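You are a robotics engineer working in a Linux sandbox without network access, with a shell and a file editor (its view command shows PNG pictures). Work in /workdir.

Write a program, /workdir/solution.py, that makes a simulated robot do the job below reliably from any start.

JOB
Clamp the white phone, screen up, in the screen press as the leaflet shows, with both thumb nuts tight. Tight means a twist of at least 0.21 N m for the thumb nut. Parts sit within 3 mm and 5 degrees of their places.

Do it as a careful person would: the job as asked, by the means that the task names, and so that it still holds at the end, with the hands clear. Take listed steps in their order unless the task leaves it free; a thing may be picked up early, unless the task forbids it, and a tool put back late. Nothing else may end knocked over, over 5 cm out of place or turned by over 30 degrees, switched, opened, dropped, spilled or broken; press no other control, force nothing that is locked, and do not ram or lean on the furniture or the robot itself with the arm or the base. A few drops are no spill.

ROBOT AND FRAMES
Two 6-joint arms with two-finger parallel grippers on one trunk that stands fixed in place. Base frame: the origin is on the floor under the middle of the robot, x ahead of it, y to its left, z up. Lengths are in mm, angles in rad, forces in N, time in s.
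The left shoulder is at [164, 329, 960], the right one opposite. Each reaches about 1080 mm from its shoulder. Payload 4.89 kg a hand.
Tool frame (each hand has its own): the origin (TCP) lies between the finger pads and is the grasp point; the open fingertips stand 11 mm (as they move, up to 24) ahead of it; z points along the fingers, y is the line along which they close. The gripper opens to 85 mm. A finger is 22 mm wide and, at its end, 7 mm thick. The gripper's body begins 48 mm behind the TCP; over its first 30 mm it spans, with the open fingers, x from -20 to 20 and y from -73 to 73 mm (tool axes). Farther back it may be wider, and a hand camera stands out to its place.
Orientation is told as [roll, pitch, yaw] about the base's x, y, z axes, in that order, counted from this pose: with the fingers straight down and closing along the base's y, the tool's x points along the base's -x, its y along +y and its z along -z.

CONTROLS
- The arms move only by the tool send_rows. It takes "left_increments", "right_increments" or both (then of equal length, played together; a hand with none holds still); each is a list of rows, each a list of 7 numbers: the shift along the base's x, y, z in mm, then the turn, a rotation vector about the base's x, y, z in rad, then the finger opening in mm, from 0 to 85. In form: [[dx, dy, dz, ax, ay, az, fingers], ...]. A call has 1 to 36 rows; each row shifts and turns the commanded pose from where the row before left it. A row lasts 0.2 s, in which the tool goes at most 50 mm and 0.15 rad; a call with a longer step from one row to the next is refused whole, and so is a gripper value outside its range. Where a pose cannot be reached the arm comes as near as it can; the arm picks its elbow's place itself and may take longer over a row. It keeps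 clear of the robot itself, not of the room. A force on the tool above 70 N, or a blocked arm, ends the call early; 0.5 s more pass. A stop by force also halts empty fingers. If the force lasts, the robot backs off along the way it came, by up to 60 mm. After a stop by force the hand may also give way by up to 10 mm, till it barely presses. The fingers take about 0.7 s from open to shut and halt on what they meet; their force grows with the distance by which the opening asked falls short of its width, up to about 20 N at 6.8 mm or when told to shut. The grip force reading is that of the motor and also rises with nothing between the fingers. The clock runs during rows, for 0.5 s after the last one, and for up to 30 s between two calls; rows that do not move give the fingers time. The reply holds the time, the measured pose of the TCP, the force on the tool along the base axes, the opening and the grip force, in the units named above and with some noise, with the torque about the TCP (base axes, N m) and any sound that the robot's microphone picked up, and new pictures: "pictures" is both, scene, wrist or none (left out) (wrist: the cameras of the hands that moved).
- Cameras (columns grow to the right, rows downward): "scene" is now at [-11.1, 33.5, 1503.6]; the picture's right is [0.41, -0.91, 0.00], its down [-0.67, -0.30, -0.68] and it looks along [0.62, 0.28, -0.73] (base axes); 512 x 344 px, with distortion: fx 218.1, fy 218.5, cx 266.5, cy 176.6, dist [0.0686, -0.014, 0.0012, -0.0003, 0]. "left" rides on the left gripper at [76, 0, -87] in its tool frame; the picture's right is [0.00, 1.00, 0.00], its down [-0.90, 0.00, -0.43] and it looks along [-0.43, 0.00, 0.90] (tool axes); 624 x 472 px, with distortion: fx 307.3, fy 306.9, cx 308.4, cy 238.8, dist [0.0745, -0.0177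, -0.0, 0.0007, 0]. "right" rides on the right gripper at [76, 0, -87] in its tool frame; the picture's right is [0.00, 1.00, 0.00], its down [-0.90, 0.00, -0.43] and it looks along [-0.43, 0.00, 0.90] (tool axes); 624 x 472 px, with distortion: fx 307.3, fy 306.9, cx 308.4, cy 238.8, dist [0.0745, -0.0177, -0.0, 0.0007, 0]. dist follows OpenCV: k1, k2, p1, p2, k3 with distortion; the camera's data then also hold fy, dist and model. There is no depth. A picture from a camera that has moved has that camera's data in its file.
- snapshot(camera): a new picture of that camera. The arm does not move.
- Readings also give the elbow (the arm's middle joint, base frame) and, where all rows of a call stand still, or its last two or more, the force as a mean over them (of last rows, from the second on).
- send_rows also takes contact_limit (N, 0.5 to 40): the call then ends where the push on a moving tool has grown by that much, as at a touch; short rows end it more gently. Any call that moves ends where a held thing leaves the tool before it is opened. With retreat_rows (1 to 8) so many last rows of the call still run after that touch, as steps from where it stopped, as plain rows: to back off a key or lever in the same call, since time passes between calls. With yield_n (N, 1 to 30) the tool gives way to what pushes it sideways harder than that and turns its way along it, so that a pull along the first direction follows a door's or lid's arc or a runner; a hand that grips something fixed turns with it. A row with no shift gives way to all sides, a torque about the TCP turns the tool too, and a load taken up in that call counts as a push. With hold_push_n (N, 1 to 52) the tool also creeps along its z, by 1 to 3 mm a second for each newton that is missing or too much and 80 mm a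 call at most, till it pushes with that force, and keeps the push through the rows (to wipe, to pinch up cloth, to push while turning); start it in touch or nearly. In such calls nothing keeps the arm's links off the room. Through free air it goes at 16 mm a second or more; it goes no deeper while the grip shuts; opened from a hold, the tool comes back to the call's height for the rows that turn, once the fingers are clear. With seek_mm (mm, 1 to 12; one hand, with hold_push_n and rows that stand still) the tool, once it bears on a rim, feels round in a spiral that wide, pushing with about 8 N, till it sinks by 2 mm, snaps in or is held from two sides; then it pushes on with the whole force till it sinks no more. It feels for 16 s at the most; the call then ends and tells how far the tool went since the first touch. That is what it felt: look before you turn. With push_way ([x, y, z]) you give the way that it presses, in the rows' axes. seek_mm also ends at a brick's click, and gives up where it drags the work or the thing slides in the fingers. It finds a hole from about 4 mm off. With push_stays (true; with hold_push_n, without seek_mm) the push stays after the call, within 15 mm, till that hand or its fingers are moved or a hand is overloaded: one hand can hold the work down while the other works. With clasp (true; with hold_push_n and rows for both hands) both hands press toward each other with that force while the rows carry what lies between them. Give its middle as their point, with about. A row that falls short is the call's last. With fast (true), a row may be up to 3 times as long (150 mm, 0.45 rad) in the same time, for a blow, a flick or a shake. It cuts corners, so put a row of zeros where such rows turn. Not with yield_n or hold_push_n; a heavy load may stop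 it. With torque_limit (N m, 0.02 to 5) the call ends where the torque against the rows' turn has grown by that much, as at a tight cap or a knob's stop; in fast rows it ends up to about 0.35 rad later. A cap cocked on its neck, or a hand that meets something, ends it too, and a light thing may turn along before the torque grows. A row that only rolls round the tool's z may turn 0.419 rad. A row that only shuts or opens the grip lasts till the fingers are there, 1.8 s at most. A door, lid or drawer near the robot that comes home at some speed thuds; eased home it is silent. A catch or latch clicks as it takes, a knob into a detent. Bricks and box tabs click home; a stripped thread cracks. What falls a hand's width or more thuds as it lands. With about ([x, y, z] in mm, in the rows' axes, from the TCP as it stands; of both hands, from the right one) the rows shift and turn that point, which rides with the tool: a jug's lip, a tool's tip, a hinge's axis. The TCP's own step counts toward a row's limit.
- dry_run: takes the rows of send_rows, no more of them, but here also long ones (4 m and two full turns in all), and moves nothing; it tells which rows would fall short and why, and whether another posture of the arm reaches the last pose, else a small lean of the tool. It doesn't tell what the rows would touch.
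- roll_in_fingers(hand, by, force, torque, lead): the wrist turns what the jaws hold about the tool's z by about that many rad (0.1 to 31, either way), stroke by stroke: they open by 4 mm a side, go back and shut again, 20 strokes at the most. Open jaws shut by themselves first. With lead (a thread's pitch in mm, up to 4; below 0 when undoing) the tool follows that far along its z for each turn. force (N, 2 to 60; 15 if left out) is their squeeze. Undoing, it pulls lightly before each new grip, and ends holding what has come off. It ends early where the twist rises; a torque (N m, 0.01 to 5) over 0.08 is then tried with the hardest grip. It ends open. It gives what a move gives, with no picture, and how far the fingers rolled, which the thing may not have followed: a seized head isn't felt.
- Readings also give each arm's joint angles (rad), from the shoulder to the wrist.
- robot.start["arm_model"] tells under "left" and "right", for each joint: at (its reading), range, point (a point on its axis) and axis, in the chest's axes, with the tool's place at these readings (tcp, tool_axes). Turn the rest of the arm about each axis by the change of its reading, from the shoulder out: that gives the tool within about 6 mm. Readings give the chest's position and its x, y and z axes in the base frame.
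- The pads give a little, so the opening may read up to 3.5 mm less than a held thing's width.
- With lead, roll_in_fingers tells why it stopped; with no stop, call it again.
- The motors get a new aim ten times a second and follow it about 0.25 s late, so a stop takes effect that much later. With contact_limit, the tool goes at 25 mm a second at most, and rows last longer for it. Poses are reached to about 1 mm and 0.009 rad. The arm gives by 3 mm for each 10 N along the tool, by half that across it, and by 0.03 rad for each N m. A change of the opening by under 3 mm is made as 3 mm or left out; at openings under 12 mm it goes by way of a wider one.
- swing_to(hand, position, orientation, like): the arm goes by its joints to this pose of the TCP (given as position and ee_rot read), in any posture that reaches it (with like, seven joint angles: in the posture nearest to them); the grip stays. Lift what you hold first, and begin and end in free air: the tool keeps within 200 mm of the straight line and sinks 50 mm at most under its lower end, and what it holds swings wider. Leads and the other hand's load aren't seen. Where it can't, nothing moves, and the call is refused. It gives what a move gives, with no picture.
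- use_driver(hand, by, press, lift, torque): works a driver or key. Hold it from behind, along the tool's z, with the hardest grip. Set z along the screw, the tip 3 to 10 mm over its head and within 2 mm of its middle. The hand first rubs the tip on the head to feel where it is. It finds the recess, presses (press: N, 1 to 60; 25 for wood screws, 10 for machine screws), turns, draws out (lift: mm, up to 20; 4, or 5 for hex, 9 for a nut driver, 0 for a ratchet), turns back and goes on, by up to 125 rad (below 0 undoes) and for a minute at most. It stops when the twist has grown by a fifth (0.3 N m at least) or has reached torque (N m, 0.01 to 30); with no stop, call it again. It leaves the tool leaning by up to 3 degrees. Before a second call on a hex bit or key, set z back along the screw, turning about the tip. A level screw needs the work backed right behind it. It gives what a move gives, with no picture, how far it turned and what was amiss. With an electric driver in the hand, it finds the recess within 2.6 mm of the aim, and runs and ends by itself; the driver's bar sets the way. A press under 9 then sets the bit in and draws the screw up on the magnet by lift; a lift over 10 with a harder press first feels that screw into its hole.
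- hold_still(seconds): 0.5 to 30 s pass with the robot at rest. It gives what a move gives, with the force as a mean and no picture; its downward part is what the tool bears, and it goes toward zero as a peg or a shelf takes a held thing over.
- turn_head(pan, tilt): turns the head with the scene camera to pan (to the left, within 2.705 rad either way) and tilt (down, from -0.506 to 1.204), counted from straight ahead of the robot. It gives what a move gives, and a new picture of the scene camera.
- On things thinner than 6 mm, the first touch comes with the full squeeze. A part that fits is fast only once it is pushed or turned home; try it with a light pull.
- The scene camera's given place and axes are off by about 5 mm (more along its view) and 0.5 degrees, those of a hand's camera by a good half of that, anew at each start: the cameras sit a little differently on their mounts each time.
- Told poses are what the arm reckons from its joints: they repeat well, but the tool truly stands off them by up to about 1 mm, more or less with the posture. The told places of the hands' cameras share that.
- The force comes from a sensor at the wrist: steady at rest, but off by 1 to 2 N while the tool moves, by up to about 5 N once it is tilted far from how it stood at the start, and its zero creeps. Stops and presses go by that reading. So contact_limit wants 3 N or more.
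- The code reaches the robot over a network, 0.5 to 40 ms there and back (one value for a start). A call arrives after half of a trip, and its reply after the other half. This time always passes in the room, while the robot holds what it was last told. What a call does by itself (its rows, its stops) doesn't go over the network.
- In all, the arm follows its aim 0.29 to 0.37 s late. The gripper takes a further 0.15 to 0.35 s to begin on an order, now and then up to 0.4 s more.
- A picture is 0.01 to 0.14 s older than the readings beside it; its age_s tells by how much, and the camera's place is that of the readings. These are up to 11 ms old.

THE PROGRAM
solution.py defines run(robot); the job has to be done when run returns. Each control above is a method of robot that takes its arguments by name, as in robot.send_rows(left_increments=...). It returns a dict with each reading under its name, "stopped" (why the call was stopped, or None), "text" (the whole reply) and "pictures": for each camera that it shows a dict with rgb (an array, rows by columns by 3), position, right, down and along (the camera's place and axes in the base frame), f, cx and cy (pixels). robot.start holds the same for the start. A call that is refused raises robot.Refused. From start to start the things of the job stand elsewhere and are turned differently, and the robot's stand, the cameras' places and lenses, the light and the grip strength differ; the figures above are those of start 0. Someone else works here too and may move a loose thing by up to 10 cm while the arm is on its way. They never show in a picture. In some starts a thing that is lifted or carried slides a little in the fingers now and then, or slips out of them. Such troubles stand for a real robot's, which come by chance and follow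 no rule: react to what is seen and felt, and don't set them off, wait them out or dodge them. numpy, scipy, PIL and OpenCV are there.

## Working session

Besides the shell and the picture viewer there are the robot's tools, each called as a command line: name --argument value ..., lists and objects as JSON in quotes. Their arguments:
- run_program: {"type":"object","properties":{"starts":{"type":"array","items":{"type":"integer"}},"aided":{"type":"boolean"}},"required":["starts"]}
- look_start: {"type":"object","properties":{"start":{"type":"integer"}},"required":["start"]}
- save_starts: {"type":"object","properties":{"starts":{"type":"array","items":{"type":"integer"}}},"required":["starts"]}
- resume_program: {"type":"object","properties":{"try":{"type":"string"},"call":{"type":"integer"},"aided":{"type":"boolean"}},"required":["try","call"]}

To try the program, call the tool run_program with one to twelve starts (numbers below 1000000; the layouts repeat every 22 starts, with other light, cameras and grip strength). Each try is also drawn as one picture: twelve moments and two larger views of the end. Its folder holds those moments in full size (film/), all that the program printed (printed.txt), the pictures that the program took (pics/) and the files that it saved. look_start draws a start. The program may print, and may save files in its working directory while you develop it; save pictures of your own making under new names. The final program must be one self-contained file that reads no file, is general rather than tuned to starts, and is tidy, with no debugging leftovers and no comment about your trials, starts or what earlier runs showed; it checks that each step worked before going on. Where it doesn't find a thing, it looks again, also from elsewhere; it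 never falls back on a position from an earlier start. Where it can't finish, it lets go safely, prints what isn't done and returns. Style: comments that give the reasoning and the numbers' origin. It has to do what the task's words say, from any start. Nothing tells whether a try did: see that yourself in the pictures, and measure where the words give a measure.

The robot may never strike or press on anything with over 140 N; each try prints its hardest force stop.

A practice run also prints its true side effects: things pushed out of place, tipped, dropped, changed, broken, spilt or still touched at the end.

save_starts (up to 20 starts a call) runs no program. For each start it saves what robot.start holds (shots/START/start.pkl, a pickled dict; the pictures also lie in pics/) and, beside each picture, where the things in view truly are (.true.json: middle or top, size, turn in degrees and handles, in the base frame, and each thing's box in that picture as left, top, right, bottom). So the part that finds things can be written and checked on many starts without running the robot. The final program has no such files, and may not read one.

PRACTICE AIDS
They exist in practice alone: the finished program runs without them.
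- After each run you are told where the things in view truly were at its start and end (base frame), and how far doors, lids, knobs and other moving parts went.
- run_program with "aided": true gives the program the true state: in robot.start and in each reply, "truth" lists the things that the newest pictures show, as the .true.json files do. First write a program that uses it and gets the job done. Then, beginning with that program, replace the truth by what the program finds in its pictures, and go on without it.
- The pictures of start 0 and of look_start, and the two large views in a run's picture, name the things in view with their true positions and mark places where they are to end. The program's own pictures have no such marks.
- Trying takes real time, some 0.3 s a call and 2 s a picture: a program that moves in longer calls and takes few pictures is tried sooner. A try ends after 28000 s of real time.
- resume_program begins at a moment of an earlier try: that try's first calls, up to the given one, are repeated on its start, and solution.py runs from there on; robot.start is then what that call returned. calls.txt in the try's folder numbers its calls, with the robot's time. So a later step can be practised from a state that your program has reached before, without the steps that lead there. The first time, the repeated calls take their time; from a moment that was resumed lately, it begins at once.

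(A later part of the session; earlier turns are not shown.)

run_program --starts '[102,111,23,43,101,106,109,105,108,29,24,103]'

```text
start 102: the program ran to its end; ended at 1226 s after 645 calls; force stops 0; side effects: none; picture: runs/031_start102/film.png
truly, at the start (base frame, mm): green pad middle [774.0, -76.0, 744.0], turned -100.0 degrees; white phone middle [958.0, -231.0, 745.0], turned -102.0 degrees; red pad middle [915.0, -424.0, 744.0], turned -114.0 degrees; pressure plate middle [707.0, -444.0, 748.0], turned 139.0 degrees; bridge bar middle [650.0, -245.0, 745.0], turned -91.0 degrees; thumb nut middle [695.0, 17.0, 747.0], turned -149.0 degrees; thumb nut middle [825.0, -514.0, 747.0], turned -4.0 degrees; cleaning tray middle [800.0, 185.0, 754.0], turned -90.0 degrees
truly, at the end (base frame, mm): green pad middle [868.0, -215.0, 756.0], turned -90.0 degrees; white phone middle [868.0, -215.0, 765.0], turned -90.0 degrees; red pad middle [868.0, -215.0, 773.0], turned -90.0 degrees; pressure plate middle [868.0, -216.0, 785.0], turned 90.0 degrees; bridge bar middle [868.0, -215.0, 798.0], turned -90.0 degrees; thumb nut middle [868.0, -305.0, 811.0], turned -116.0 degrees; thumb nut middle [868.0, -125.0, 811.0], turned 13.0 degrees; swab tube middle [718.0, 730.0, 779.0], turned -90.0 degrees; microfibre cloth middle [823.0, 495.0, 742.0], its own corners [[644.0, 627.0, 741.0], [687.0, 318.0, 741.0], [1002.0, 366.0, 741.0], [957.0, 667.0, 741.0]], 99% lying open
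The phone is clamped; each thumb nut bore a twist of 0.26 N m or more.

start 111: the program ran to its end; ended at 1043 s after 424 calls; force stops 0; side effects: none; picture: runs/031_start111/film.png
truly, at the start (base frame, mm): green pad middle [849.0, 2.0, 744.0], turned -23.0 degrees; white phone middle [714.0, -61.0, 745.0], turned 93.0 degrees; red pad middle [820.0, -464.0, 744.0], turned 172.0 degrees; pressure plate middle [762.0, -302.0, 748.0], turned 123.0 degrees; bridge bar middle [642.0, -211.0, 745.0], turned 96.0 degrees; thumb nut middle [952.0, -103.0, 747.0], turned -47.0 degrees; thumb nut middle [739.0, -171.0, 747.0], turned 139.0 degrees
truly, at the end (base frame, mm): green pad middle [868.0, -215.0, 756.0], turned -90.0 degrees; white phone middle [868.0, -215.0, 765.0], turned 90.0 degrees; red pad middle [868.0, -215.0, 773.0], turned 90.0 degrees; pressure plate middle [868.0, -216.0, 785.0], turned 90.0 degrees; bridge bar middle [867.0, -215.0, 798.0], turned 90.0 degrees; thumb nut middle [868.0, -125.0, 811.0], turned -95.0 degrees; thumb nut middle [868.0, -305.0, 811.0], turned 173.0 degrees; swab tube middle [718.0, 730.0, 779.0], turned -90.0 degrees; microfibre cloth middle [823.0, 495.0, 742.0], its own corners [[644.0, 627.0, 741.0], [687.0, 318.0, 741.0], [1002.0, 366.0, 741.0], [957.0, 667.0, 741.0]], 99% lying open
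fitting the phone: the phone is not where it was; trying again
fitting the bridge bar: stopped in row 7 (right hand): the held thing left the tool; the commanded pose is now the measured one; trying again
fitting the first thumb nut: stopped in row 8 (right hand): the held thing left the tool; the commanded pose is now the measured one; trying again
The phone is clamped; each thumb nut bore a twist of 0.26 N m or more.

start 23: the program ran to its end; ended at 1274 s after 531 calls; force stops 0; side effects: none; picture: runs/031_start23/film.png
truly, at the start (base frame, mm): green pad middle [849.0, 2.0, 744.0], turned -23.0 degrees; white phone middle [714.0, -61.0, 745.0], turned 93.0 degrees; red pad middle [820.0, -464.0, 744.0], turned 172.0 degrees; pressure plate middle [762.0, -302.0, 748.0], turned 123.0 degrees; bridge bar middle [642.0, -211.0, 745.0], turned 96.0 degrees; thumb nut middle [952.0, -103.0, 747.0], turned -47.0 degrees; thumb nut middle [739.0, -171.0, 747.0], turned 139.0 degrees; cleaning tray middle [800.0, 185.0, 754.0], turned -90.0 degrees
truly, at the end (base frame, mm): green pad middle [868.0, -215.0, 756.0], turned -90.0 degrees; white phone middle [868.0, -214.0, 765.0], turned 90.0 degrees; red pad middle [868.0, -215.0, 773.0], turned 90.0 degrees; pressure plate middle [869.0, -215.0, 785.0], turned 90.0 degrees; bridge bar middle [868.0, -215.0, 798.0], turned 90.0 degrees; thumb nut middle [868.0, -125.0, 811.0], turned 47.0 degrees; thumb nut middle [868.0, -305.0, 810.0], turned 75.0 degrees; microfibre cloth middle [823.0, 495.0, 742.0], its own corners [[644.0, 627.0, 741.0], [687.0, 318.0, 741.0], [1002.0, 366.0, 741.0], [957.0, 667.0, 741.0]], 99% lying open; swab tube middle [718.0, 730.0, 779.0], turned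 -90.0 degrees; dust brush middle [708.0, 815.0, 781.0], turned -90.0 degrees; air blower middle [838.0, 735.0, 792.0], turned -90.0 degrees
fitting the green pad: the green pad is not where it was; trying again
fitting the phone: stopped in row 7 (right hand): the held thing left the tool; the commanded pose is now the measured one; trying again
fitting the pressure plate: stopped in row 15 (right hand): the held thing left the tool; the commanded pose is now the measured one; trying again
fitting the pressure plate: stopped in row 9 (right hand): the held thing left the tool; the commanded pose is now the measured one; trying again
fitting the first thumb nut: stopped in row 7 (right hand): the held thing left the tool; the commanded pose is now the measured one; trying again
The phone is clamped; each thumb nut bore a twist of 0.26 N m or more.

start 43: the program ran to its end; ended at 1000 s after 410 calls; force stops 0; side effects: none; picture: runs/031_start43/film.png
truly, at the start (base frame, mm): green pad middle [918.0, -30.0, 744.0], turned 119.0 degrees; white phone middle [753.0, -36.0, 745.0], turned -166.0 degrees; red pad middle [941.0, -394.0, 744.0], turned 123.0 degrees; pressure plate middle [687.0, -414.0, 748.0], turned 37.0 degrees; bridge bar middle [694.0, -240.0, 745.0], turned -130.0 degrees; thumb nut middle [803.0, -234.0, 747.0], turned -8.0 degrees; thumb nut middle [815.0, -453.0, 747.0], turned -6.0 degrees; cleaning tray middle [800.0, 185.0, 754.0], turned -90.0 degrees
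truly, at the end (base frame, mm): green pad middle [869.0, -215.0, 756.0], turned 90.0 degrees; white phone middle [868.0, -215.0, 765.0], turned 90.0 degrees; red pad middle [869.0, -215.0, 773.0], turned 90.0 degrees; pressure plate middle [869.0, -215.0, 785.0], turned 90.0 degrees; bridge bar middle [868.0, -215.0, 798.0], turned -90.0 degrees; thumb nut middle [868.0, -305.0, 811.0], turned -11.0 degrees; thumb nut middle [868.0, -125.0, 811.0], turned 75.0 degrees; microfibre cloth middle [823.0, 495.0, 742.0], its own corners [[644.0, 627.0, 741.0], [687.0, 318.0, 741.0], [1002.0, 366.0, 741.0], [957.0, 667.0, 741.0]], 99% lying open; swab tube middle [718.0, 730.0, 779.0], turned -90.0 degrees; dust brush middle [708.0, 815.0, 781.0], turned -90.0 degrees
The phone is clamped; each thumb nut bore a twist of 0.26 N m or more.

start 101: the program ran to its end; ended at 1099 s after 492 calls; force stops 0; side effects: none; picture: runs/031_start101/film.png
truly, at the start (base frame, mm): green pad middle [836.0, -25.0, 744.0], turned 169.0 degrees; white phone middle [735.0, -171.0, 745.0], turned -99.0 degrees; red pad middle [954.0, -410.0, 744.0], turned 22.0 degrees; pressure plate middle [742.0, -342.0, 748.0], turned -82.0 degrees; bridge bar middle [666.0, -395.0, 745.0], turned 86.0 degrees; thumb nut middle [951.0, -237.0, 747.0], turned -16.0 degrees; thumb nut middle [970.0, -306.0, 747.0], turned 126.0 degrees; cleaning tray middle [800.0, 185.0, 754.0], turned -90.0 degrees
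truly, at the end (base frame, mm): green pad middle [868.0, -215.0, 756.0], turned 90.0 degrees; white phone middle [868.0, -215.0, 765.0], turned -90.0 degrees; red pad middle [868.0, -215.0, 773.0], turned 90.0 degrees; pressure plate middle [869.0, -215.0, 785.0], turned -90.0 degrees; bridge bar middle [868.0, -216.0, 798.0], turned 90.0 degrees; thumb nut middle [868.0, -305.0, 810.0], turned -64.0 degrees; thumb nut middle [868.0, -125.0, 811.0], turned -168.0 degrees; microfibre cloth middle [823.0, 495.0, 742.0], its own corners [[644.0, 627.0, 741.0], [687.0, 318.0, 741.0], [1002.0, 366.0, 741.0], [957.0, 667.0, 741.0]], 99% lying open; swab tube middle [718.0, 730.0, 779.0], turned -90.0 degrees
fitting the phone: the phone is not where it was; trying again
The phone is clamped; each thumb nut bore a twist of 0.26 N m or more.

start 106: the program ran to its end; ended at 1256 s after 661 calls; force stops 0; side effects: none; picture: runs/031_start106/film.png
truly, at the start (base frame, mm): green pad middle [937.0, -43.0, 744.0], turned 137.0 degrees; white phone middle [762.0, -69.0, 745.0], turned -141.0 degrees; red pad middle [865.0, -454.0, 744.0], turned 82.0 degrees; pressure plate middle [725.0, -325.0, 748.0], turned -90.0 degrees; bridge bar middle [635.0, -229.0, 745.0], turned -92.0 degrees; thumb nut middle [694.0, -191.0, 747.0], turned 93.0 degrees; thumb nut middle [736.0, -444.0, 747.0], turned 15.0 degrees; cleaning tray middle [800.0, 185.0, 754.0], turned -90.0 degrees
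truly, at the end (base frame, mm): green pad middle [868.0, -216.0, 756.0], turned -90.0 degrees; white phone middle [869.0, -215.0, 765.0], turned -90.0 degrees; red pad middle [868.0, -215.0, 773.0], turned 89.0 degrees; pressure plate middle [868.0, -215.0, 785.0], turned -91.0 degrees; bridge bar middle [868.0, -214.0, 798.0], turned -90.0 degrees; thumb nut middle [868.0, -125.0, 811.0], turned -151.0 degrees; thumb nut middle [868.0, -305.0, 810.0], turned -61.0 degrees; microfibre cloth middle [823.0, 495.0, 742.0], its own corners [[644.0, 627.0, 741.0], [687.0, 318.0, 741.0], [1002.0, 366.0, 741.0], [957.0, 667.0, 741.0]], 99% lying open
The phone is clamped; each thumb nut bore a twist of 0.26 N m or more.

start 109: the program ran to its end; ended at 1099 s after 427 calls; force stops 0; side effects: none; picture: runs/031_start109/film.png
truly, at the start (base frame, mm): green pad middle [918.0, -30.0, 744.0], turned 119.0 degrees; white phone middle [753.0, -36.0, 745.0], turned -166.0 degrees; red pad middle [941.0, -394.0, 744.0], turned 123.0 degrees; pressure plate middle [687.0, -414.0, 748.0], turned 37.0 degrees; bridge bar middle [694.0, -240.0, 745.0], turned -130.0 degrees; thumb nut middle [803.0, -234.0, 747.0], turned -8.0 degrees; thumb nut middle [815.0, -453.0, 747.0], turned -6.0 degrees; cleaning tray middle [800.0, 185.0, 754.0], turned -90.0 degrees
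truly, at the end (base frame, mm): green pad middle [867.0, -215.0, 756.0], turned 90.0 degrees; white phone middle [868.0, -215.0, 765.0], turned 90.0 degrees; red pad middle [869.0, -215.0, 773.0], turned 90.0 degrees; pressure plate middle [868.0, -215.0, 785.0], turned 90.0 degrees; bridge bar middle [868.0, -215.0, 798.0], turned -90.0 degrees; thumb nut middle [868.0, -305.0, 811.0], turned 64.0 degrees; thumb nut middle [868.0, -125.0, 811.0], turned 0.0 degrees; microfibre cloth middle [823.0, 495.0, 742.0], its own corners [[644.0, 627.0, 741.0], [687.0, 318.0, 741.0], [1002.0, 366.0, 741.0], [957.0, 667.0, 741.0]], 99% lying open; swab tube middle [718.0, 730.0, 779.0], turned -90.0 degrees
fitting the phone: the phone is not where it was; trying again
fitting the phone: stopped in row 6 (right hand): the held thing left the tool; the commanded pose is now the measured one; trying again
The phone is clamped; each thumb nut bore a twist of 0.26 N m or more.

start 105: the program ran to its end; ended at 1135 s after 456 calls; force stops 0; side effects: none; picture: runs/031_start105/film.png
truly, at the start (base frame, mm): green pad middle [942.0, -10.0, 744.0], turned 115.0 degrees; white phone middle [799.0, -12.0, 745.0], turned -90.0 degrees; red pad middle [941.0, -438.0, 744.0], turned 97.0 degrees; pressure plate middle [813.0, -478.0, 748.0], turned -95.0 degrees; bridge bar middle [686.0, -112.0, 745.0], turned -85.0 degrees; thumb nut middle [942.0, -249.0, 747.0], turned 154.0 degrees; cleaning tray middle [800.0, 185.0, 754.0], turned -90.0 degrees
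truly, at the end (base frame, mm): green pad middle [869.0, -216.0, 756.0], turned 90.0 degrees; white phone middle [868.0, -214.0, 765.0], turned -90.0 degrees; red pad middle [869.0, -215.0, 773.0], turned 90.0 degrees; pressure plate middle [868.0, -215.0, 785.0], turned -90.0 degrees; bridge bar middle [869.0, -215.0, 798.0], turned -90.0 degrees; thumb nut middle [868.0, -305.0, 810.0], turned 64.0 degrees; thumb nut middle [868.0, -125.0, 811.0], turned 139.0 degrees; microfibre cloth middle [823.0, 495.0, 742.0], its own corners [[644.0, 627.0, 741.0], [687.0, 318.0, 741.0], [1002.0, 366.0, 741.0], [957.0, 667.0, 741.0]], 99% lying open; swab tube middle [718.0, 730.0, 779.0], turned -90.0 degrees
fitting the pressure plate: stopped in row 6 (right hand): the held thing left the tool; the commanded pose is now the measured one; trying again
fitting the bridge bar: the bridge bar is not where it was; trying again
The phone is clamped; each thumb nut bore a twist of 0.26 N m or more.

start 108: the program ran to its end; ended at 1172 s after 510 calls; force stops 0; side effects: none; picture: runs/031_start108/film.png
truly, at the start (base frame, mm): green pad middle [961.0, -18.0, 744.0], turned -89.0 degrees; white phone middle [824.0, -29.0, 745.0], turned -73.0 degrees; red pad middle [893.0, -388.0, 744.0], turned 161.0 degrees; pressure plate middle [741.0, -269.0, 748.0], turned -73.0 degrees; bridge bar middle [651.0, -264.0, 745.0], turned -97.0 degrees; thumb nut middle [940.0, -239.0, 747.0], turned 40.0 degrees; thumb nut middle [727.0, -129.0, 747.0], turned -38.0 degrees; cleaning tray middle [800.0, 185.0, 754.0], turned -90.0 degrees
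truly, at the end (base frame, mm): green pad middle [868.0, -215.0, 756.0], turned -90.0 degrees; white phone middle [868.0, -215.0, 765.0], turned -90.0 degrees; red pad middle [868.0, -214.0, 773.0], turned 90.0 degrees; pressure plate middle [867.0, -215.0, 785.0], turned -90.0 degrees; bridge bar middle [869.0, -214.0, 798.0], turned -90.0 degrees; thumb nut middle [868.0, -125.0, 811.0], turned -76.0 degrees; thumb nut middle [868.0, -305.0, 810.0], turned 152.0 degrees; microfibre cloth middle [823.0, 495.0, 742.0], its own corners [[644.0, 627.0, 741.0], [687.0, 318.0, 741.0], [1002.0, 366.0, 741.0], [957.0, 667.0, 741.0]], 99% lying open; swab tube middle [718.0, 730.0, 779.0], turned -90.0 degrees
The phone is clamped; each thumb nut bore a twist of 0.26 N m or more.

start 29: the program ran to its end; ended at 1022 s after 366 calls; force stops 0; side effects: none; picture: runs/031_start29/film.png
truly, at the start (base frame, mm): green pad middle [905.0, -67.0, 744.0], turned 3.0 degrees; white phone middle [745.0, -22.0, 745.0], turned 108.0 degrees; red pad middle [956.0, -479.0, 744.0], turned -99.0 degrees; pressure plate middle [719.0, -426.0, 748.0], turned -22.0 degrees; bridge bar middle [690.0, -222.0, 745.0], turned -82.0 degrees; thumb nut middle [782.0, -171.0, 747.0], turned 155.0 degrees; thumb nut middle [773.0, -277.0, 747.0], turned -130.0 degrees
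truly, at the end (base frame, mm): green pad middle [868.0, -215.0, 756.0], turned 90.0 degrees; white phone middle [868.0, -215.0, 764.0], turned 90.0 degrees; red pad middle [868.0, -215.0, 773.0], turned -90.0 degrees; pressure plate middle [868.0, -214.0, 785.0], turned -90.0 degrees; bridge bar middle [869.0, -216.0, 798.0], turned -90.0 degrees; thumb nut middle [868.0, -305.0, 809.0], turned 137.0 degrees; thumb nut middle [868.0, -125.0, 811.0], turned 106.0 degrees; swab tube middle [718.0, 730.0, 779.0], turned -90.0 degrees; microfibre cloth middle [823.0, 495.0, 742.0], its own corners [[644.0, 627.0, 741.0], [687.0, 318.0, 741.0], [1002.0, 366.0, 741.0], [957.0, 667.0, 741.0]], 99% lying open
fitting the green pad: the green pad cannot be set in as it is held; trying again
The phone is clamped; each thumb nut bore a twist of 0.26 N m or more.

start 24: the program ran to its end; ended at 1285 s after 643 calls; force stops 0; side effects: none; picture: runs/031_start24/film.png
truly, at the start (base frame, mm): green pad middle [902.0, -67.0, 744.0], turned 87.0 degrees; white phone middle [763.0, -53.0, 745.0], turned -7.0 degrees; red pad middle [873.0, -447.0, 744.0], turned -102.0 degrees; pressure plate middle [708.0, -492.0, 748.0], turned -160.0 degrees; bridge bar middle [681.0, -316.0, 745.0], turned -86.0 degrees; thumb nut middle [654.0, -68.0, 747.0], turned -126.0 degrees; thumb nut middle [734.0, -238.0, 747.0], turned -173.0 degrees; cleaning tray middle [800.0, 135.0, 754.0], turned -90.0 degrees
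truly, at the end (base frame, mm): green pad middle [868.0, -265.0, 756.0], turned -90.0 degrees; white phone middle [868.0, -266.0, 765.0], turned -90.0 degrees; red pad middle [868.0, -265.0, 773.0], turned -90.0 degrees; pressure plate middle [869.0, -265.0, 785.0], turned -90.0 degrees; bridge bar middle [869.0, -265.0, 798.0], turned -90.0 degrees; thumb nut middle [868.0, -355.0, 810.0], turned 129.0 degrees; thumb nut middle [868.0, -175.0, 811.0], turned 3.0 degrees; microfibre cloth middle [823.0, 445.0, 742.0], its own corners [[644.0, 577.0, 741.0], [687.0, 268.0, 741.0], [1002.0, 316.0, 741.0], [957.0, 617.0, 741.0]], 99% lying open; swab tube middle [718.0, 680.0, 779.0], turned -90.0 degrees
fitting the green pad: the green pad is not where it was; trying again
The phone is clamped; each thumb nut bore a twist of 0.26 N m or more.

start 103: the program ran to its end; ended at 1070 s after 486 calls; force stops 0; side effects: none; picture: runs/031_start103/film.png
truly, at the start (base frame, mm): green pad middle [583.0, 611.0, 744.0], turned 42.0 degrees; white phone middle [558.0, 474.0, 745.0], turned 136.0 degrees; red pad middle [817.0, 269.0, 744.0], turned -51.0 degrees; pressure plate middle [670.0, 356.0, 748.0], turned -49.0 degrees; bridge bar middle [634.0, 286.0, 745.0], turned 135.0 degrees; thumb nut middle [436.0, 466.0, 747.0], turned 169.0 degrees; thumb nut middle [769.0, 572.0, 747.0], turned -90.0 degrees; cleaning tray middle [399.0, 732.0, 754.0], turned -45.0 degrees
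truly, at the end (base frame, mm): green pad middle [730.0, 497.0, 756.0], turned -45.0 degrees; white phone middle [731.0, 497.0, 765.0], turned 135.0 degrees; red pad middle [730.0, 496.0, 773.0], turned -45.0 degrees; pressure plate middle [731.0, 497.0, 785.0], turned -45.0 degrees; bridge bar middle [730.0, 496.0, 798.0], turned 135.0 degrees; thumb nut middle [794.0, 433.0, 811.0], turned -146.0 degrees; thumb nut middle [667.0, 561.0, 811.0], turned -52.0 degrees
The phone is clamped; each thumb nut bore a twist of 0.26 N m or more.
```

```bash
cd /workdir; grep -c leant runs/031*/log.txt; grep -h "draw_up" runs/031*/log.txt | awk '{n=NF; printf "%s %s ok=%s steps %s grip %s last:", $1,$5,$6,$8,$13; for(i=n-5;i<=n;i++) printf " %s",$i; print ""}'; grep -h "real" runs/031*/log.txt; grep -h "heard" runs/031*/log.txt | cut -c1-200
```

```text
runs/031_start101/log.txt:0
runs/031_start102/log.txt:0
runs/031_start103/log.txt:0
runs/031_start105/log.txt:0
runs/031_start106/log.txt:0
runs/031_start108/log.txt:0
runs/031_start109/log.txt:0
runs/031_start111/log.txt:0
runs/031_start23/log.txt:0
runs/031_start24/log.txt:0
runs/031_start29/log.txt:0
runs/031_start43/log.txt:0
830.4 second ok=1.00 steps 42 grip 31.3: last: 36 34 40 44 44 36
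908.4 first ok=1.00 steps 56 grip 30.3: last: 19 31 39 44 45 42
945.6 second ok=1.00 steps 18 grip 30.7: last: -1 28 41 48 41 38
1036.3 first ok=1.00 steps 69 grip 30.5: last: -14 15 36 40 51 41
1069.3 second ok=1.00 steps 16 grip 30.5: last: -8 -16 6 27 39 52
1085.9 first ok=1.00 steps 4 grip 31.2: last: grip 31.2: 13 34 33 34
869.5 second ok=0.00 steps 76 grip 24.6: last: 14 14 11 6 6 2
965.0 first ok=0.00 steps 76 grip 24.6: last: 26 23 18 19 17 14
1062.9 second ok=0.00 steps 76 grip 25.0: last: 20 17 18 10 11 9
1159.3 first ok=0.00 steps 76 grip 24.6: last: 32 21 25 22 21 20
1197.3 second ok=1.00 steps 20 grip 24.8: last: -13 -15 8 33 30 31
1213.0 first ok=1.00 steps 5 grip 24.7: last: 24.7: 5 30 29 31 27
854.8 second ok=1.00 steps 75 grip 29.9: last: -11 6 25 50 57 46
883.6 first ok=1.00 steps 11 grip 29.3: last: -2 26 45 40 48 42
981.8 second ok=0.00 steps 76 grip 29.7: last: 9 4 1 -3 -9 -7
1009.8 first ok=1.00 steps 12 grip 29.7: last: 20 33 43 47 43 44
1033.3 second ok=1.00 steps 12 grip 29.4: last: -9 -13 2 27 47 46
1057.8 first ok=1.00 steps 10 grip 30.0: last: -2 -12 4 30 39 44
1011.7 second ok=1.00 steps 20 grip 34.9: last: -15 5 29 37 46 55
1045.7 first ok=1.00 steps 23 grip 34.4: last: 38 32 35 43 44 55
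1079.2 second ok=1.00 steps 21 grip 35.2: last: -12 17 37 49 44 50
1094.8 first ok=1.00 steps 5 grip 34.4: last: 34.4: 15 42 47 49 43
1108.7 second ok=1.00 steps 4 grip 34.6: last: grip 34.6: 8 42 38 31
1122.8 first ok=1.00 steps 4 grip 35.2: last: grip 35.2: 4 47 43 55
900.7 second ok=0.00 steps 76 grip 33.0: last: -4 -1 -15 -11 10 -11
996.3 first ok=0.00 steps 76 grip 32.6: last: 3 5 4 4 5 5
1092.1 second ok=0.00 steps 76 grip 33.0: last: -5 6 3 2 7 16
1187.2 first ok=0.00 steps 76 grip 32.7: last: 28 35 32 32 30 16
1216.9 second ok=1.00 steps 14 grip 32.8: last: -8 7 24 36 35 40
1243.0 first ok=1.00 steps 14 grip 32.9: last: 24 18 33 26 30 32
925.7 second ok=1.00 steps 45 grip 40.0: last: 6 1 40 57 61 44
1008.1 first ok=1.00 steps 63 grip 39.7: last: 24 40 43 41 53 61
1049.0 second ok=1.00 steps 22 grip 39.8: last: 4 -11 19 59 54 57
1088.0 first ok=1.00 steps 22 grip 39.2: last: 41 31 29 63 41 40
1123.6 second ok=1.00 steps 18 grip 39.9: last: -8 19 17 24 36 50
1160.0 first ok=1.00 steps 21 grip 39.9: last: -21 18 19 21 30 51
981.6 second ok=1.00 steps 16 grip 33.2: last: 40 42 39 45 47 45
1001.0 first ok=1.00 steps 7 grip 32.8: last: -12 10 28 50 57 48
1030.9 second ok=1.00 steps 19 grip 33.0: last: 0 25 47 46 47 59
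1051.2 first ok=1.00 steps 8 grip 32.3: last: 3 22 40 61 48 46
1066.4 second ok=1.00 steps 4 grip 33.0: last: grip 33.0: 7 42 35 36
1086.8 first ok=1.00 steps 7 grip 33.0: last: -9 -10 15 40 57 59
926.5 second ok=1.00 steps 7 grip 35.9: last: 43 44 49 46 47 49
946.7 first ok=1.00 steps 9 grip 35.4: last: -8 0 35 58 58 65
966.3 second ok=1.00 steps 9 grip 35.5: last: -8 1 33 52 68 70
985.1 first ok=1.00 steps 9 grip 36.4: last: -6 -15 22 51 60 58
1010.1 second ok=1.00 steps 10 grip 35.7: last: -5 -10 21 48 60 58
1031.1 first ok=1.00 steps 9 grip 35.5: last: -6 -14 18 39 53 54
1111.1 second ok=1.00 steps 13 grip 31.0: last: 38 39 39 42 51 55
1148.4 first ok=1.00 steps 23 grip 30.7: last: 33 40 44 34 44 51
1176.5 second ok=1.00 steps 16 grip 30.7: last: 14 30 42 47 45 39
1217.1 first ok=1.00 steps 27 grip 31.0: last: -8 22 41 45 55 40
1244.2 second ok=1.00 steps 14 grip 31.0: last: 0 -7 -2 25 45 49
1260.9 first ok=1.00 steps 5 grip 30.7: last: 30.7: -10 19 41 43 52
926.4 second ok=0.00 steps 76 grip 24.8: last: -6 -11 -6 17 37 36
1027.8 first ok=0.00 steps 76 grip 25.5: last: 30 29 26 23 25 19
1126.6 second ok=0.00 steps 76 grip 24.6: last: 1 -12 -9 -6 14 37
1227.0 first ok=0.00 steps 76 grip 24.9: last: 41 38 35 32 30 28
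1253.6 second ok=1.00 steps 10 grip 25.1: last: -9 -15 10 29 42 40
1271.5 first ok=1.00 steps 5 grip 24.5: last: 24.5: -15 9 24 38 39
921.1 second ok=1.00 steps 7 grip 41.6: last: 10 11 29 56 70 63
938.0 first ok=1.00 steps 5 grip 42.1: last: 42.1: 7 51 44 41 40
958.8 second ok=1.00 steps 7 grip 41.9: last: 12 12 29 57 69 59
974.9 first ok=1.00 steps 5 grip 42.0: last: 42.0: 3 48 45 40 37
992.5 second ok=1.00 steps 5 grip 41.9: last: 41.9: -6 10 12 29 57
1008.8 first ok=1.00 steps 4 grip 41.8: last: grip 41.8: 5 49 44 43
869.4 second ok=1.00 steps 10 grip 42.8: last: 26 35 34 51 46 45
893.9 first ok=1.00 steps 9 grip 42.9: last: 16 29 45 41 44 45
918.0 second ok=1.00 steps 11 grip 43.1: last: -6 -20 11 37 64 67
939.7 first ok=1.00 steps 12 grip 43.0: last: 0 23 42 46 40 49
964.8 second ok=1.00 steps 11 grip 43.3: last: -6 -9 -16 17 43 61
987.9 first ok=1.00 steps 13 grip 42.6: last: -1 -19 0 30 42 44
1099.0 #492 real 1303 cpu 27
1225.6 #645 real 1617 cpu 22
1070.3 #486 real 1292 cpu 19
1135.2 #456 real 1210 cpu 56
1255.5 #661 real 1845 cpu 22
1172.3 #510 real 1630 cpu 21
1099.2 #427 real 1192 cpu 57
1043.1 #424 real 1083 cpu 43
1274.2 #531 real 1457 cpu 67
1284.7 #643 real 1566 cpu 35
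1021.6 #366 real 1018 cpu 21
 999.9 #410 real 1099 cpu 40
```

View /workdir/runs/031_start23/film.png

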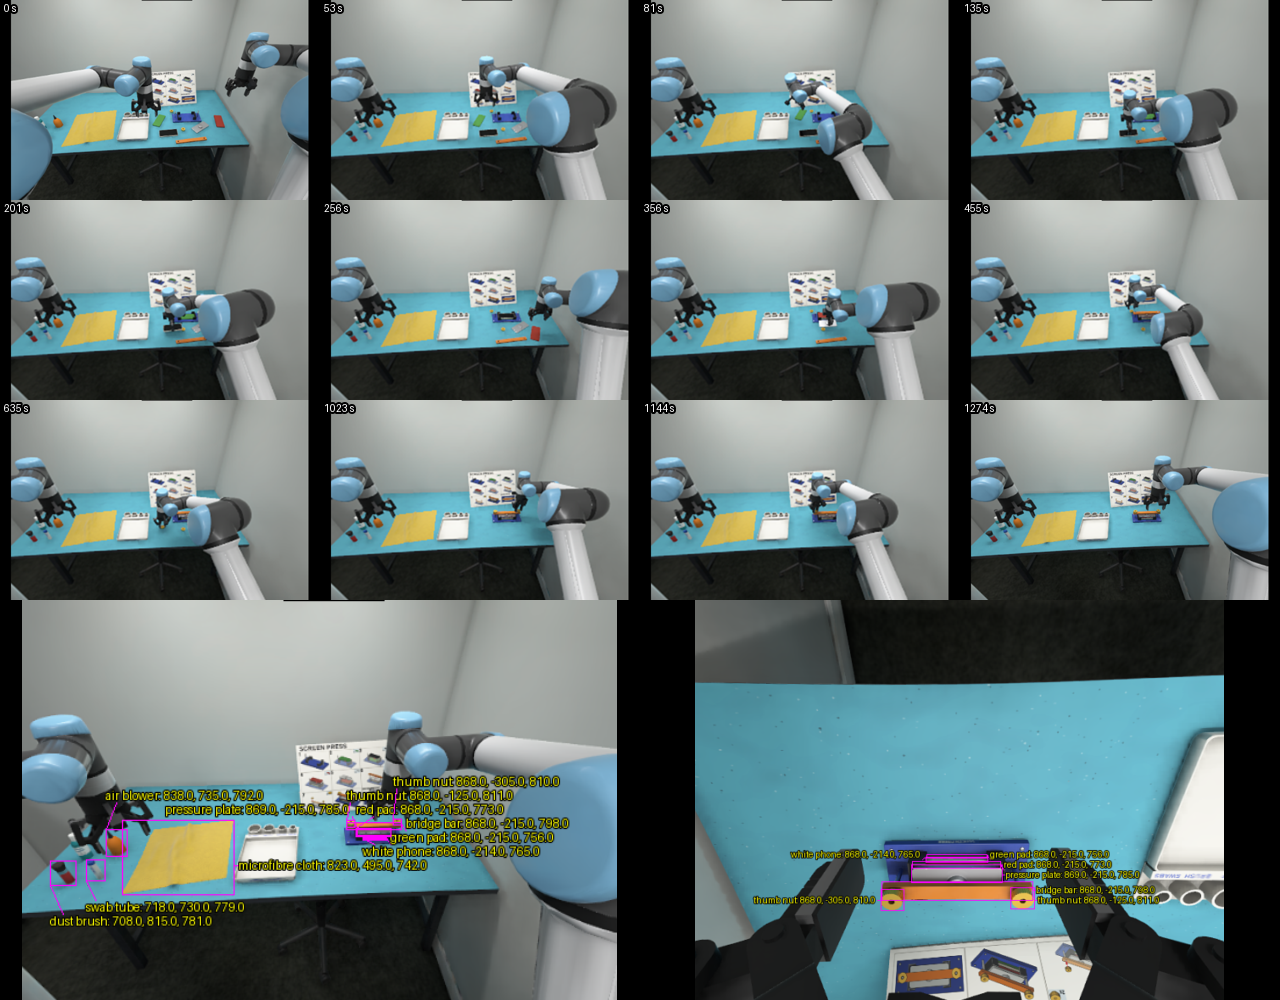

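```bash
cd /workdir && grep -h "draw_up\|roll_in\|locate.*nut" runs/031_start106/log.txt | cut -c1-420; echo; grep -h "draw_up\|roll_in\|locate.*nut" runs/031_start102/log.txt | cut -c1-420; echo;  grep -h "draw_up" runs/031_start108/log.txt runs/031_start101/log.txt runs/031_start103/log.txt | cut -c1-420
```

```text
 283.5 #144 locate first thumb nut [ 692.52 -190.82  741.14] [  0.4   0.  -89.9] local [ -24.04 -174.74    0.96] [0.4 0.  0. ]
 324.3 #169 locate first thumb nut [ 867.14 -124.51  810.64] [  0.   -0.  -89.9] local [-90.08  -0.03  70.49] [ 0. -0. -0.]
 404.4 #174     roll_in_fingers {'lead': 1.25, 'by': 31.0} ['fingers rolled: 19.373', 'strokes: 7'] [868.2, -123.6, 833.6] [0.0, 0.002, -2.361] F [-0.4, -0.4, -0.4] T [0.06, -0.05, 0.01] 42.1
 415.9 #178 locate first thumb nut [ 867.14 -124.46  806.53] [  0.   -0.  -89.9] local [-90.14  -0.04  66.38] [ 0. -0. -0.]
 483.3 #183     roll_in_fingers {'lead': 1.25, 'by': 15.45875988556188} ['fingers rolled: 15.464', 'strokes: 6'] [867.8, -123.6, 831.2] [0.0, 0.0, -1.583] F [-0.4, 0.0, -0.4] T [0.01, -0.07, 0.02] 43.5
 492.5 #187 locate first thumb nut [ 867.13 -124.47  803.4 ] [  0.   -0.  -89.9] local [-90.13  -0.04  63.25] [ 0. -0. -0.]
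 497.6 #189 locate second thumb nut [ 735.23 -443.19  741.09] [  0.4  -0.2 -89.9] local [ 228.39 -132.4     0.87] [ 0.4 -0.2 -0. ]
 528.2 #207 locate second thumb nut [ 733.34 -395.69  740.94] [ -0.5   0.2 105.1] local [ 180.89 -134.22    0.72] [  -0.5    0.2 -165. ]
 582.0 #248 locate second thumb nut [ 867.44 -304.44  810.24] [  0.   -0.  -89.9] local [89.85  0.   70.05] [ 0. -0. -0.]
 663.9 #255     roll_in_fingers {'lead': 1.25, 'by': 31.0} ['fingers rolled: 19.722', 'strokes: 7'] [867.8, -304.2, 835.1] [-0.004, -0.003, -2.695] F [-0.2, -0.2, -0.3] T [0.05, -0.02, 0.0] 41.3
 676.2 #260 locate second thumb nut [ 867.39 -304.6   806.61] [  0.   -0.  -89.9] local [90.   -0.04 66.42] [0. 0. 0.]
 745.1 #269     roll_in_fingers {'lead': 1.25, 'by': 15.67670135579034} ['fingers rolled: 15.673', 'strokes: 6'] [868.3, -303.9, 831.0] [-0.012, 0.001, -1.808] F [-0.2, 0.3, -0.7] T [-0.04, -0.04, 0.01] 41.3
 755.0 #273 locate second thumb nut [ 867.4  -304.63  803.72] [  0.   -0.  -89.9] local [90.03 -0.04 63.53] [0. 0. 0.]
 783.6 #279     roll_in_fingers {'lead': 1.25, 'by': 2.6, 'torque': 0.26} ['fingers rolled: 1.815', 'strokes: 3', 'stopped: the twist at the wrist rose to the torque asked for'] [868.4, -304.0, 830.1] [0.002, 0.005, 0.428] F [-0.6, 0.1, -0.4] T [-0.01, -0.1, 0.0] 40.8
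 806.2 #285     roll_in_fingers {'lead': 1.25, 'by': 2.6, 'torque': 0.26} ['fingers rolled: 0.14', 'strokes: 2', 'stopped: the twist at the wrist rose to the torque asked for'] [867.8, -124.3, 831.2] [0.002, 0.002, 1.023] F [-0.2, -0.5, 0.0] T [0.07, -0.05, 0.02] 43.2
 900.7 #369 draw_up Q second 0.00 steps 76 [] -> [] grip 33.0: 3 14 15 10 2 3 1 -5 -2 24 35 35 39 24 42 16 44 40 42 34 26 38 28 19 37 2 20 15 26 -9 0 5 0 4 -6 -10 -8 -1 -8 -10 1 -9 -12 -12 13 -1 23 -6 -3 17 4 7 -6 -7 4 9 -10 -21 -9 24 -6 1 0 13 7 6 6 -3 -3 -16 -4 -1 -15 -11 10 -11
 996.3 #451 draw_up Q first  0.00 steps 76 [] -> [] grip 32.6: 4 -3 -1 0 1 1 -2 10 6 4 7 8 5 4 3 7 4 6 6 6 6 7 5 4 5 2 7 8 7 6 4 2 8 7 7 8 3 2 10 6 7 2 4 6 3 7 6 5 3 8 5 6 3 9 5 7 7 3 6 2 6 4 9 8 5 9 9 7 4 3 3 5 4 4 5 5
1092.1 #532 draw_up Q second 0.00 steps 76 [] -> [] grip 33.0: 5 3 4 0 0 1 0 2 8 11 12 8 8 -5 9 3 7 5 11 7 -5 7 10 4 13 12 15 23 13 5 26 13 28 0 3 25 16 12 11 15 24 10 27 19 12 -3 4 11 19 27 14 11 5 -5 28 3 17 -4 10 30 -8 22 7 -6 1 3 5 -6 -9 8 -5 6 3 2 7 16
1187.2 #615 draw_up Q first  0.00 steps 76 [] -> [] grip 32.7: 13 5 6 6 4 9 10 4 -4 3 9 3 2 12 10 1 -2 2 10 3 13 10 2 -3 6 5 5 5 10 8 4 4 9 11 6 2 13 4 15 12 12 16 15 16 21 17 19 24 16 16 10 22 19 19 21 22 20 24 21 25 27 26 24 27 26 36 35 33 30 28 28 35 32 32 30 16
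1216.9 #635 draw_up Q second 1.00 steps 14 [] -> [] grip 32.8: 4 15 9 9 3 -4 0 -4 -8 7 24 36 35 40
1243.0 #655 draw_up Q first  1.00 steps 14 [] -> [] grip 32.9: -2 -3 4 -5 8 16 35 34 24 18 33 26 30 32

 270.5 #145 locate first thumb nut [ 825.81 -515.59  741.96] [  0.4  -0.5 -90.2] local [299.32 -42.23   0.74] [ 0.4 -0.5 -0. ]
 300.9 #161 locate first thumb nut [ 818.51 -396.21  741.88] [ -0.6   0.6 134.5] local [179.97 -49.92   0.65] [  -0.6    0.6 -135.3]
 343.5 #187 locate first thumb nut [ 869.26 -126.4   811.88] [  0.    0.  -90.2] local [-90.    -0.04  70.64] [0. 0. 0.]
 420.1 #192     roll_in_fingers {'lead': 1.25, 'by': 31.0} ['fingers rolled: 19.373', 'strokes: 7'] [868.7, -126.1, 835.4] [0.0, 0.003, -2.365] F [0.0, 0.0, -0.4] T [0.04, 0.02, -0.01] 41.2
 431.1 #196 locate first thumb nut [ 869.24 -126.44  807.98] [  0.    0.  -90.2] local [-89.96  -0.05  66.74] [0. 0. 0.]
 510.0 #204     roll_in_fingers {'lead': 1.25, 'by': 17.30520008195264} ['fingers rolled: 17.314', 'strokes: 7'] [868.0, -125.9, 832.6] [0.014, -0.009, -0.298] F [0.3, 0.0, -1.0] T [0.01, 0.05, -0.03] 43.6
 517.2 #208 locate first thumb nut [ 869.26 -126.15  804.38] [  0.   -0.1 -90.2] local [-90.26  -0.03  63.14] [ 0.  -0.1 -0. ]
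 521.2 #210 locate second thumb nut [696.76  15.83 742.25] [  0.7  -0.  -90.2] local [-231.68 -172.99    1.02] [ 0.7 -0.  -0. ]
 562.0 #234 locate second thumb nut [ 868.68 -306.46  812.13] [  0.    0.  -90.2] local [90.05 -0.03 70.9 ] [0. 0. 0.]
 640.5 #240     roll_in_fingers {'lead': 1.25, 'by': 31.0} ['fingers rolled: 19.722', 'strokes: 7'] [868.6, -306.1, 836.1] [0.002, 0.019, -2.721] F [0.1, -0.5, -0.5] T [0.11, 0.02, -0.03] 44.0
 652.5 #245 locate second thumb nut [ 868.66 -306.39  807.62] [  0.    0.  -90.2] local [89.98 -0.05 66.39] [0. 0. 0.]
 717.6 #250     roll_in_fingers {'lead': 1.25, 'by': 15.523823795071443} ['fingers rolled: 15.516', 'strokes: 6'] [868.5, -305.8, 832.7] [-0.009, -0.005, -1.647] F [-0.1, -0.6, -0.1] T [0.11, -0.02, -0.02] 43.6
 727.4 #254 locate second thumb nut [ 868.67 -306.55  804.74] [  0.    0.  -90.2] local [90.14 -0.04 63.51] [0. 0. 0.]
 750.7 #259     roll_in_fingers {'lead': 1.25, 'by': 2.6, 'torque': 0.26} ['fingers rolled: 0.0', 'strokes: 2', 'stopped: the twist at the wrist rose to the torque asked for'] [868.4, -305.7, 832.1] [-0.007, -0.003, 1.129] F [0.2, -0.5, -0.1] T [0.12, 0.03, -0.02] 42.4
 776.7 #266     roll_in_fingers {'lead': 1.25, 'by': 2.6, 'torque': 0.26} ['fingers rolled: 0.977', 'strokes: 2', 'stopped: the twist at the wrist rose to the torque asked for'] [868.1, -126.3, 831.4] [0.0, -0.004, 0.693] F [0.2, -0.8, -0.3] T [0.16, 0.02, -0.01] 43.2
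 869.5 #350 draw_up Q second 0.00 steps 76 [] -> [] grip 24.6: -5 -6 -10 9 23 29 34 23 35 37 40 33 33 30 28 28 24 27 23 21 18 16 17 12 10 6 7 3 -2 -2 -4 -9 -11 18 28 32 28 32 32 24 23 22 19 17 16 18 14 10 0 7 5 2 3 -1 -6 -9 -13 12 23 36 34 34 29 25 27 24 22 19 18 18 14 14 11 6 6 2
 965.0 #433 draw_up Q first  0.00 steps 76 [] -> [] grip 24.6: 2 26 26 21 22 14 16 15 7 8 2 2 2 -4 -8 -11 -8 15 37 41 34 26 26 22 21 24 23 18 20 12 -11 7 4 2 3 -7 -5 -6 -15 -16 18 31 36 39 32 26 24 26 25 23 11 18 14 14 11 9 3 3 -2 -7 -7 -13 -7 21 37 35 31 30 29 28 26 23 18 19 17 14
1062.9 #518 draw_up Q second 0.00 steps 76 [] -> [] grip 25.0: -2 17 16 10 7 4 5 4 0 -3 -13 -6 -13 -1 20 43 34 35 24 29 28 20 22 20 19 18 11 12 10 5 4 -11 -4 -4 -9 -16 -14 10 26 35 35 31 27 20 26 21 12 21 15 14 11 8 7 6 4 0 -8 -13 -12 -18 3 26 42 30 32 27 25 26 23 21 20 17 18 10 11 9
1159.3 #601 draw_up Q first  0.00 steps 76 [] -> [] grip 24.6: 3 27 26 18 24 20 19 16 12 12 6 4 -2 -1 -3 -4 -11 -1 16 28 50 38 34 28 31 25 26 23 22 19 14 14 11 8 8 5 1 -1 -6 -12 -3 15 33 42 31 32 30 34 27 27 21 22 17 15 15 12 7 6 1 -3 -3 -8 -18 -2 21 39 38 38 35 33 32 21 25 22 21 20
1197.3 #629 draw_up Q second 1.00 steps 20 [] -> [] grip 24.8: -1 24 14 19 17 15 15 11 10 7 3 -1 -4 -7 -13 -15 8 33 30 31
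1213.0 #639 draw_up Q first  1.00 steps 5 [] -> [] grip 24.7: 5 30 29 31 27

 925.7 #327 draw_up Q second 1.00 steps 45 [] -> [] grip 40.0: 3 14 16 1 2 3 12 1 7 10 15 2 2 11 -11 0 7 -1 12 19 8 -3 19 9 13 9 -11 19 0 9 7 5 -1 -3 -11 -6 1 3 -7 6 1 40 57 61 44
1008.1 #395 draw_up Q first  1.00 steps 63 [] -> [] grip 39.7: 4 3 0 4 7 -1 7 -1 2 -1 5 -4 7 0 9 4 -3 3 -6 2 5 0 0 -13 -4 -1 -2 -3 -1 0 -2 5 2 -8 7 -3 5 1 8 10 12 13 11 15 16 15 11 15 7 -1 -1 -9 -14 21 26 20 32 24 40 43 41 53 61
1049.0 #423 draw_up Q second 1.00 steps 22 [] -> [] grip 39.8: 2 5 14 21 1 -1 -2 15 20 39 52 0 17 -1 -3 8 4 -11 19 59 54 57
1088.0 #451 draw_up Q first  1.00 steps 22 [] -> [] grip 39.2: 8 14 -6 32 29 7 16 13 7 -6 -12 -9 -6 -9 20 32 41 31 29 63 41 40
1123.6 #478 draw_up Q second 1.00 steps 18 [] -> [] grip 39.9: 43 34 29 9 13 32 9 0 16 -14 -8 -17 -8 19 17 24 36 50
1160.0 #504 draw_up Q first  1.00 steps 21 [] -> [] grip 39.9: 16 27 33 6 32 21 14 24 24 8 4 0 -8 -10 -19 -21 18 19 21 30 51
 830.4 #290 draw_up Q second 1.00 steps 42 [] -> [] grip 31.3: -2 1 -6 -7 -13 2 24 33 34 33 38 30 41 43 32 34 38 27 33 26 23 24 19 18 19 13 13 9 3 -4 1 -11 -9 -16 6 24 36 34 40 44 44 36
 908.4 #354 draw_up Q first  1.00 steps 56 [] -> [] grip 30.3: -5 11 7 2 -4 2 -1 -5 -7 -9 16 38 19 21 12 32 20 14 26 27 24 23 15 30 24 5 18 19 26 37 31 31 21 18 23 20 11 23 5 22 14 -6 -6 1 -4 -1 -11 -11 -14 2 19 31 39 44 45 42
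 945.6 #380 draw_up Q second 1.00 steps 18 [] -> [] grip 30.7: 4 8 5 -1 -4 3 3 0 1 -5 -6 -13 -1 28 41 48 41 38
1036.3 #454 draw_up Q first  1.00 steps 69 [] -> [] grip 30.5: -5 -7 -4 -12 -15 6 26 27 12 17 19 33 26 26 36 24 41 30 44 39 35 35 25 20 23 17 11 17 16 12 10 4 -5 -2 -3 -12 -16 3 21 31 31 31 31 34 42 31 26 28 22 23 30 26 22 18 14 11 10 5 5 -3 -7 -8 -15 -14 15 36 40 51 41
1069.3 #476 draw_up Q second 1.00 steps 16 [] -> [] grip 30.5: 0 22 17 14 13 10 3 2 -2 -9 -8 -16 6 27 39 52
1085.9 #486 draw_up Q first  1.00 steps 4 [] -> [] grip 31.2: 13 34 33 34
 854.8 #325 draw_up Q second 1.00 steps 75 [] -> [] grip 29.9: 3 27 20 23 21 21 17 16 9 10 5 3 2 -5 -8 -12 21 26 34 31 36 39 38 37 39 40 32 35 31 37 34 29 27 23 14 18 13 11 6 5 0 0 -4 -10 -11 12 34 52 44 25 42 48 43 41 27 38 23 31 27 21 22 12 11 10 9 0 -1 -15 -1 -11 6 25 50 57 46
 883.6 #344 draw_up Q first  1.00 steps 11 [] -> [] grip 29.3: 1 -3 -3 -4 -11 -2 26 45 40 48 42
 981.8 #428 draw_up Q second 0.00 steps 76 [] -> [] grip 29.7: -5 -3 -12 -11 11 30 51 43 42 38 39 30 35 31 25 29 23 23 18 7 8 6 4 -3 -2 -6 -12 -11 20 37 47 34 52 37 35 35 34 20 27 25 21 24 16 16 7 7 8 3 2 -3 -13 -12 18 31 35 42 37 41 40 22 30 33 30 29 27 22 19 17 9 9 9 4 1 -3 -9 -7
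1009.8 #446 draw_up Q first  1.00 steps 12 [] -> [] grip 29.7: -2 0 -2 -7 -10 -11 20 33 43 47 43 44
1033.3 #463 draw_up Q second 1.00 steps 12 [] -> [] grip 29.4: -5 13 6 4 3 -5 -9 -13 2 27 47 46
1057.8 #480 draw_up Q first  1.00 steps 10 [] -> [] grip 30.0: -2 5 1 -4 -2 -12 4 30 39 44
```

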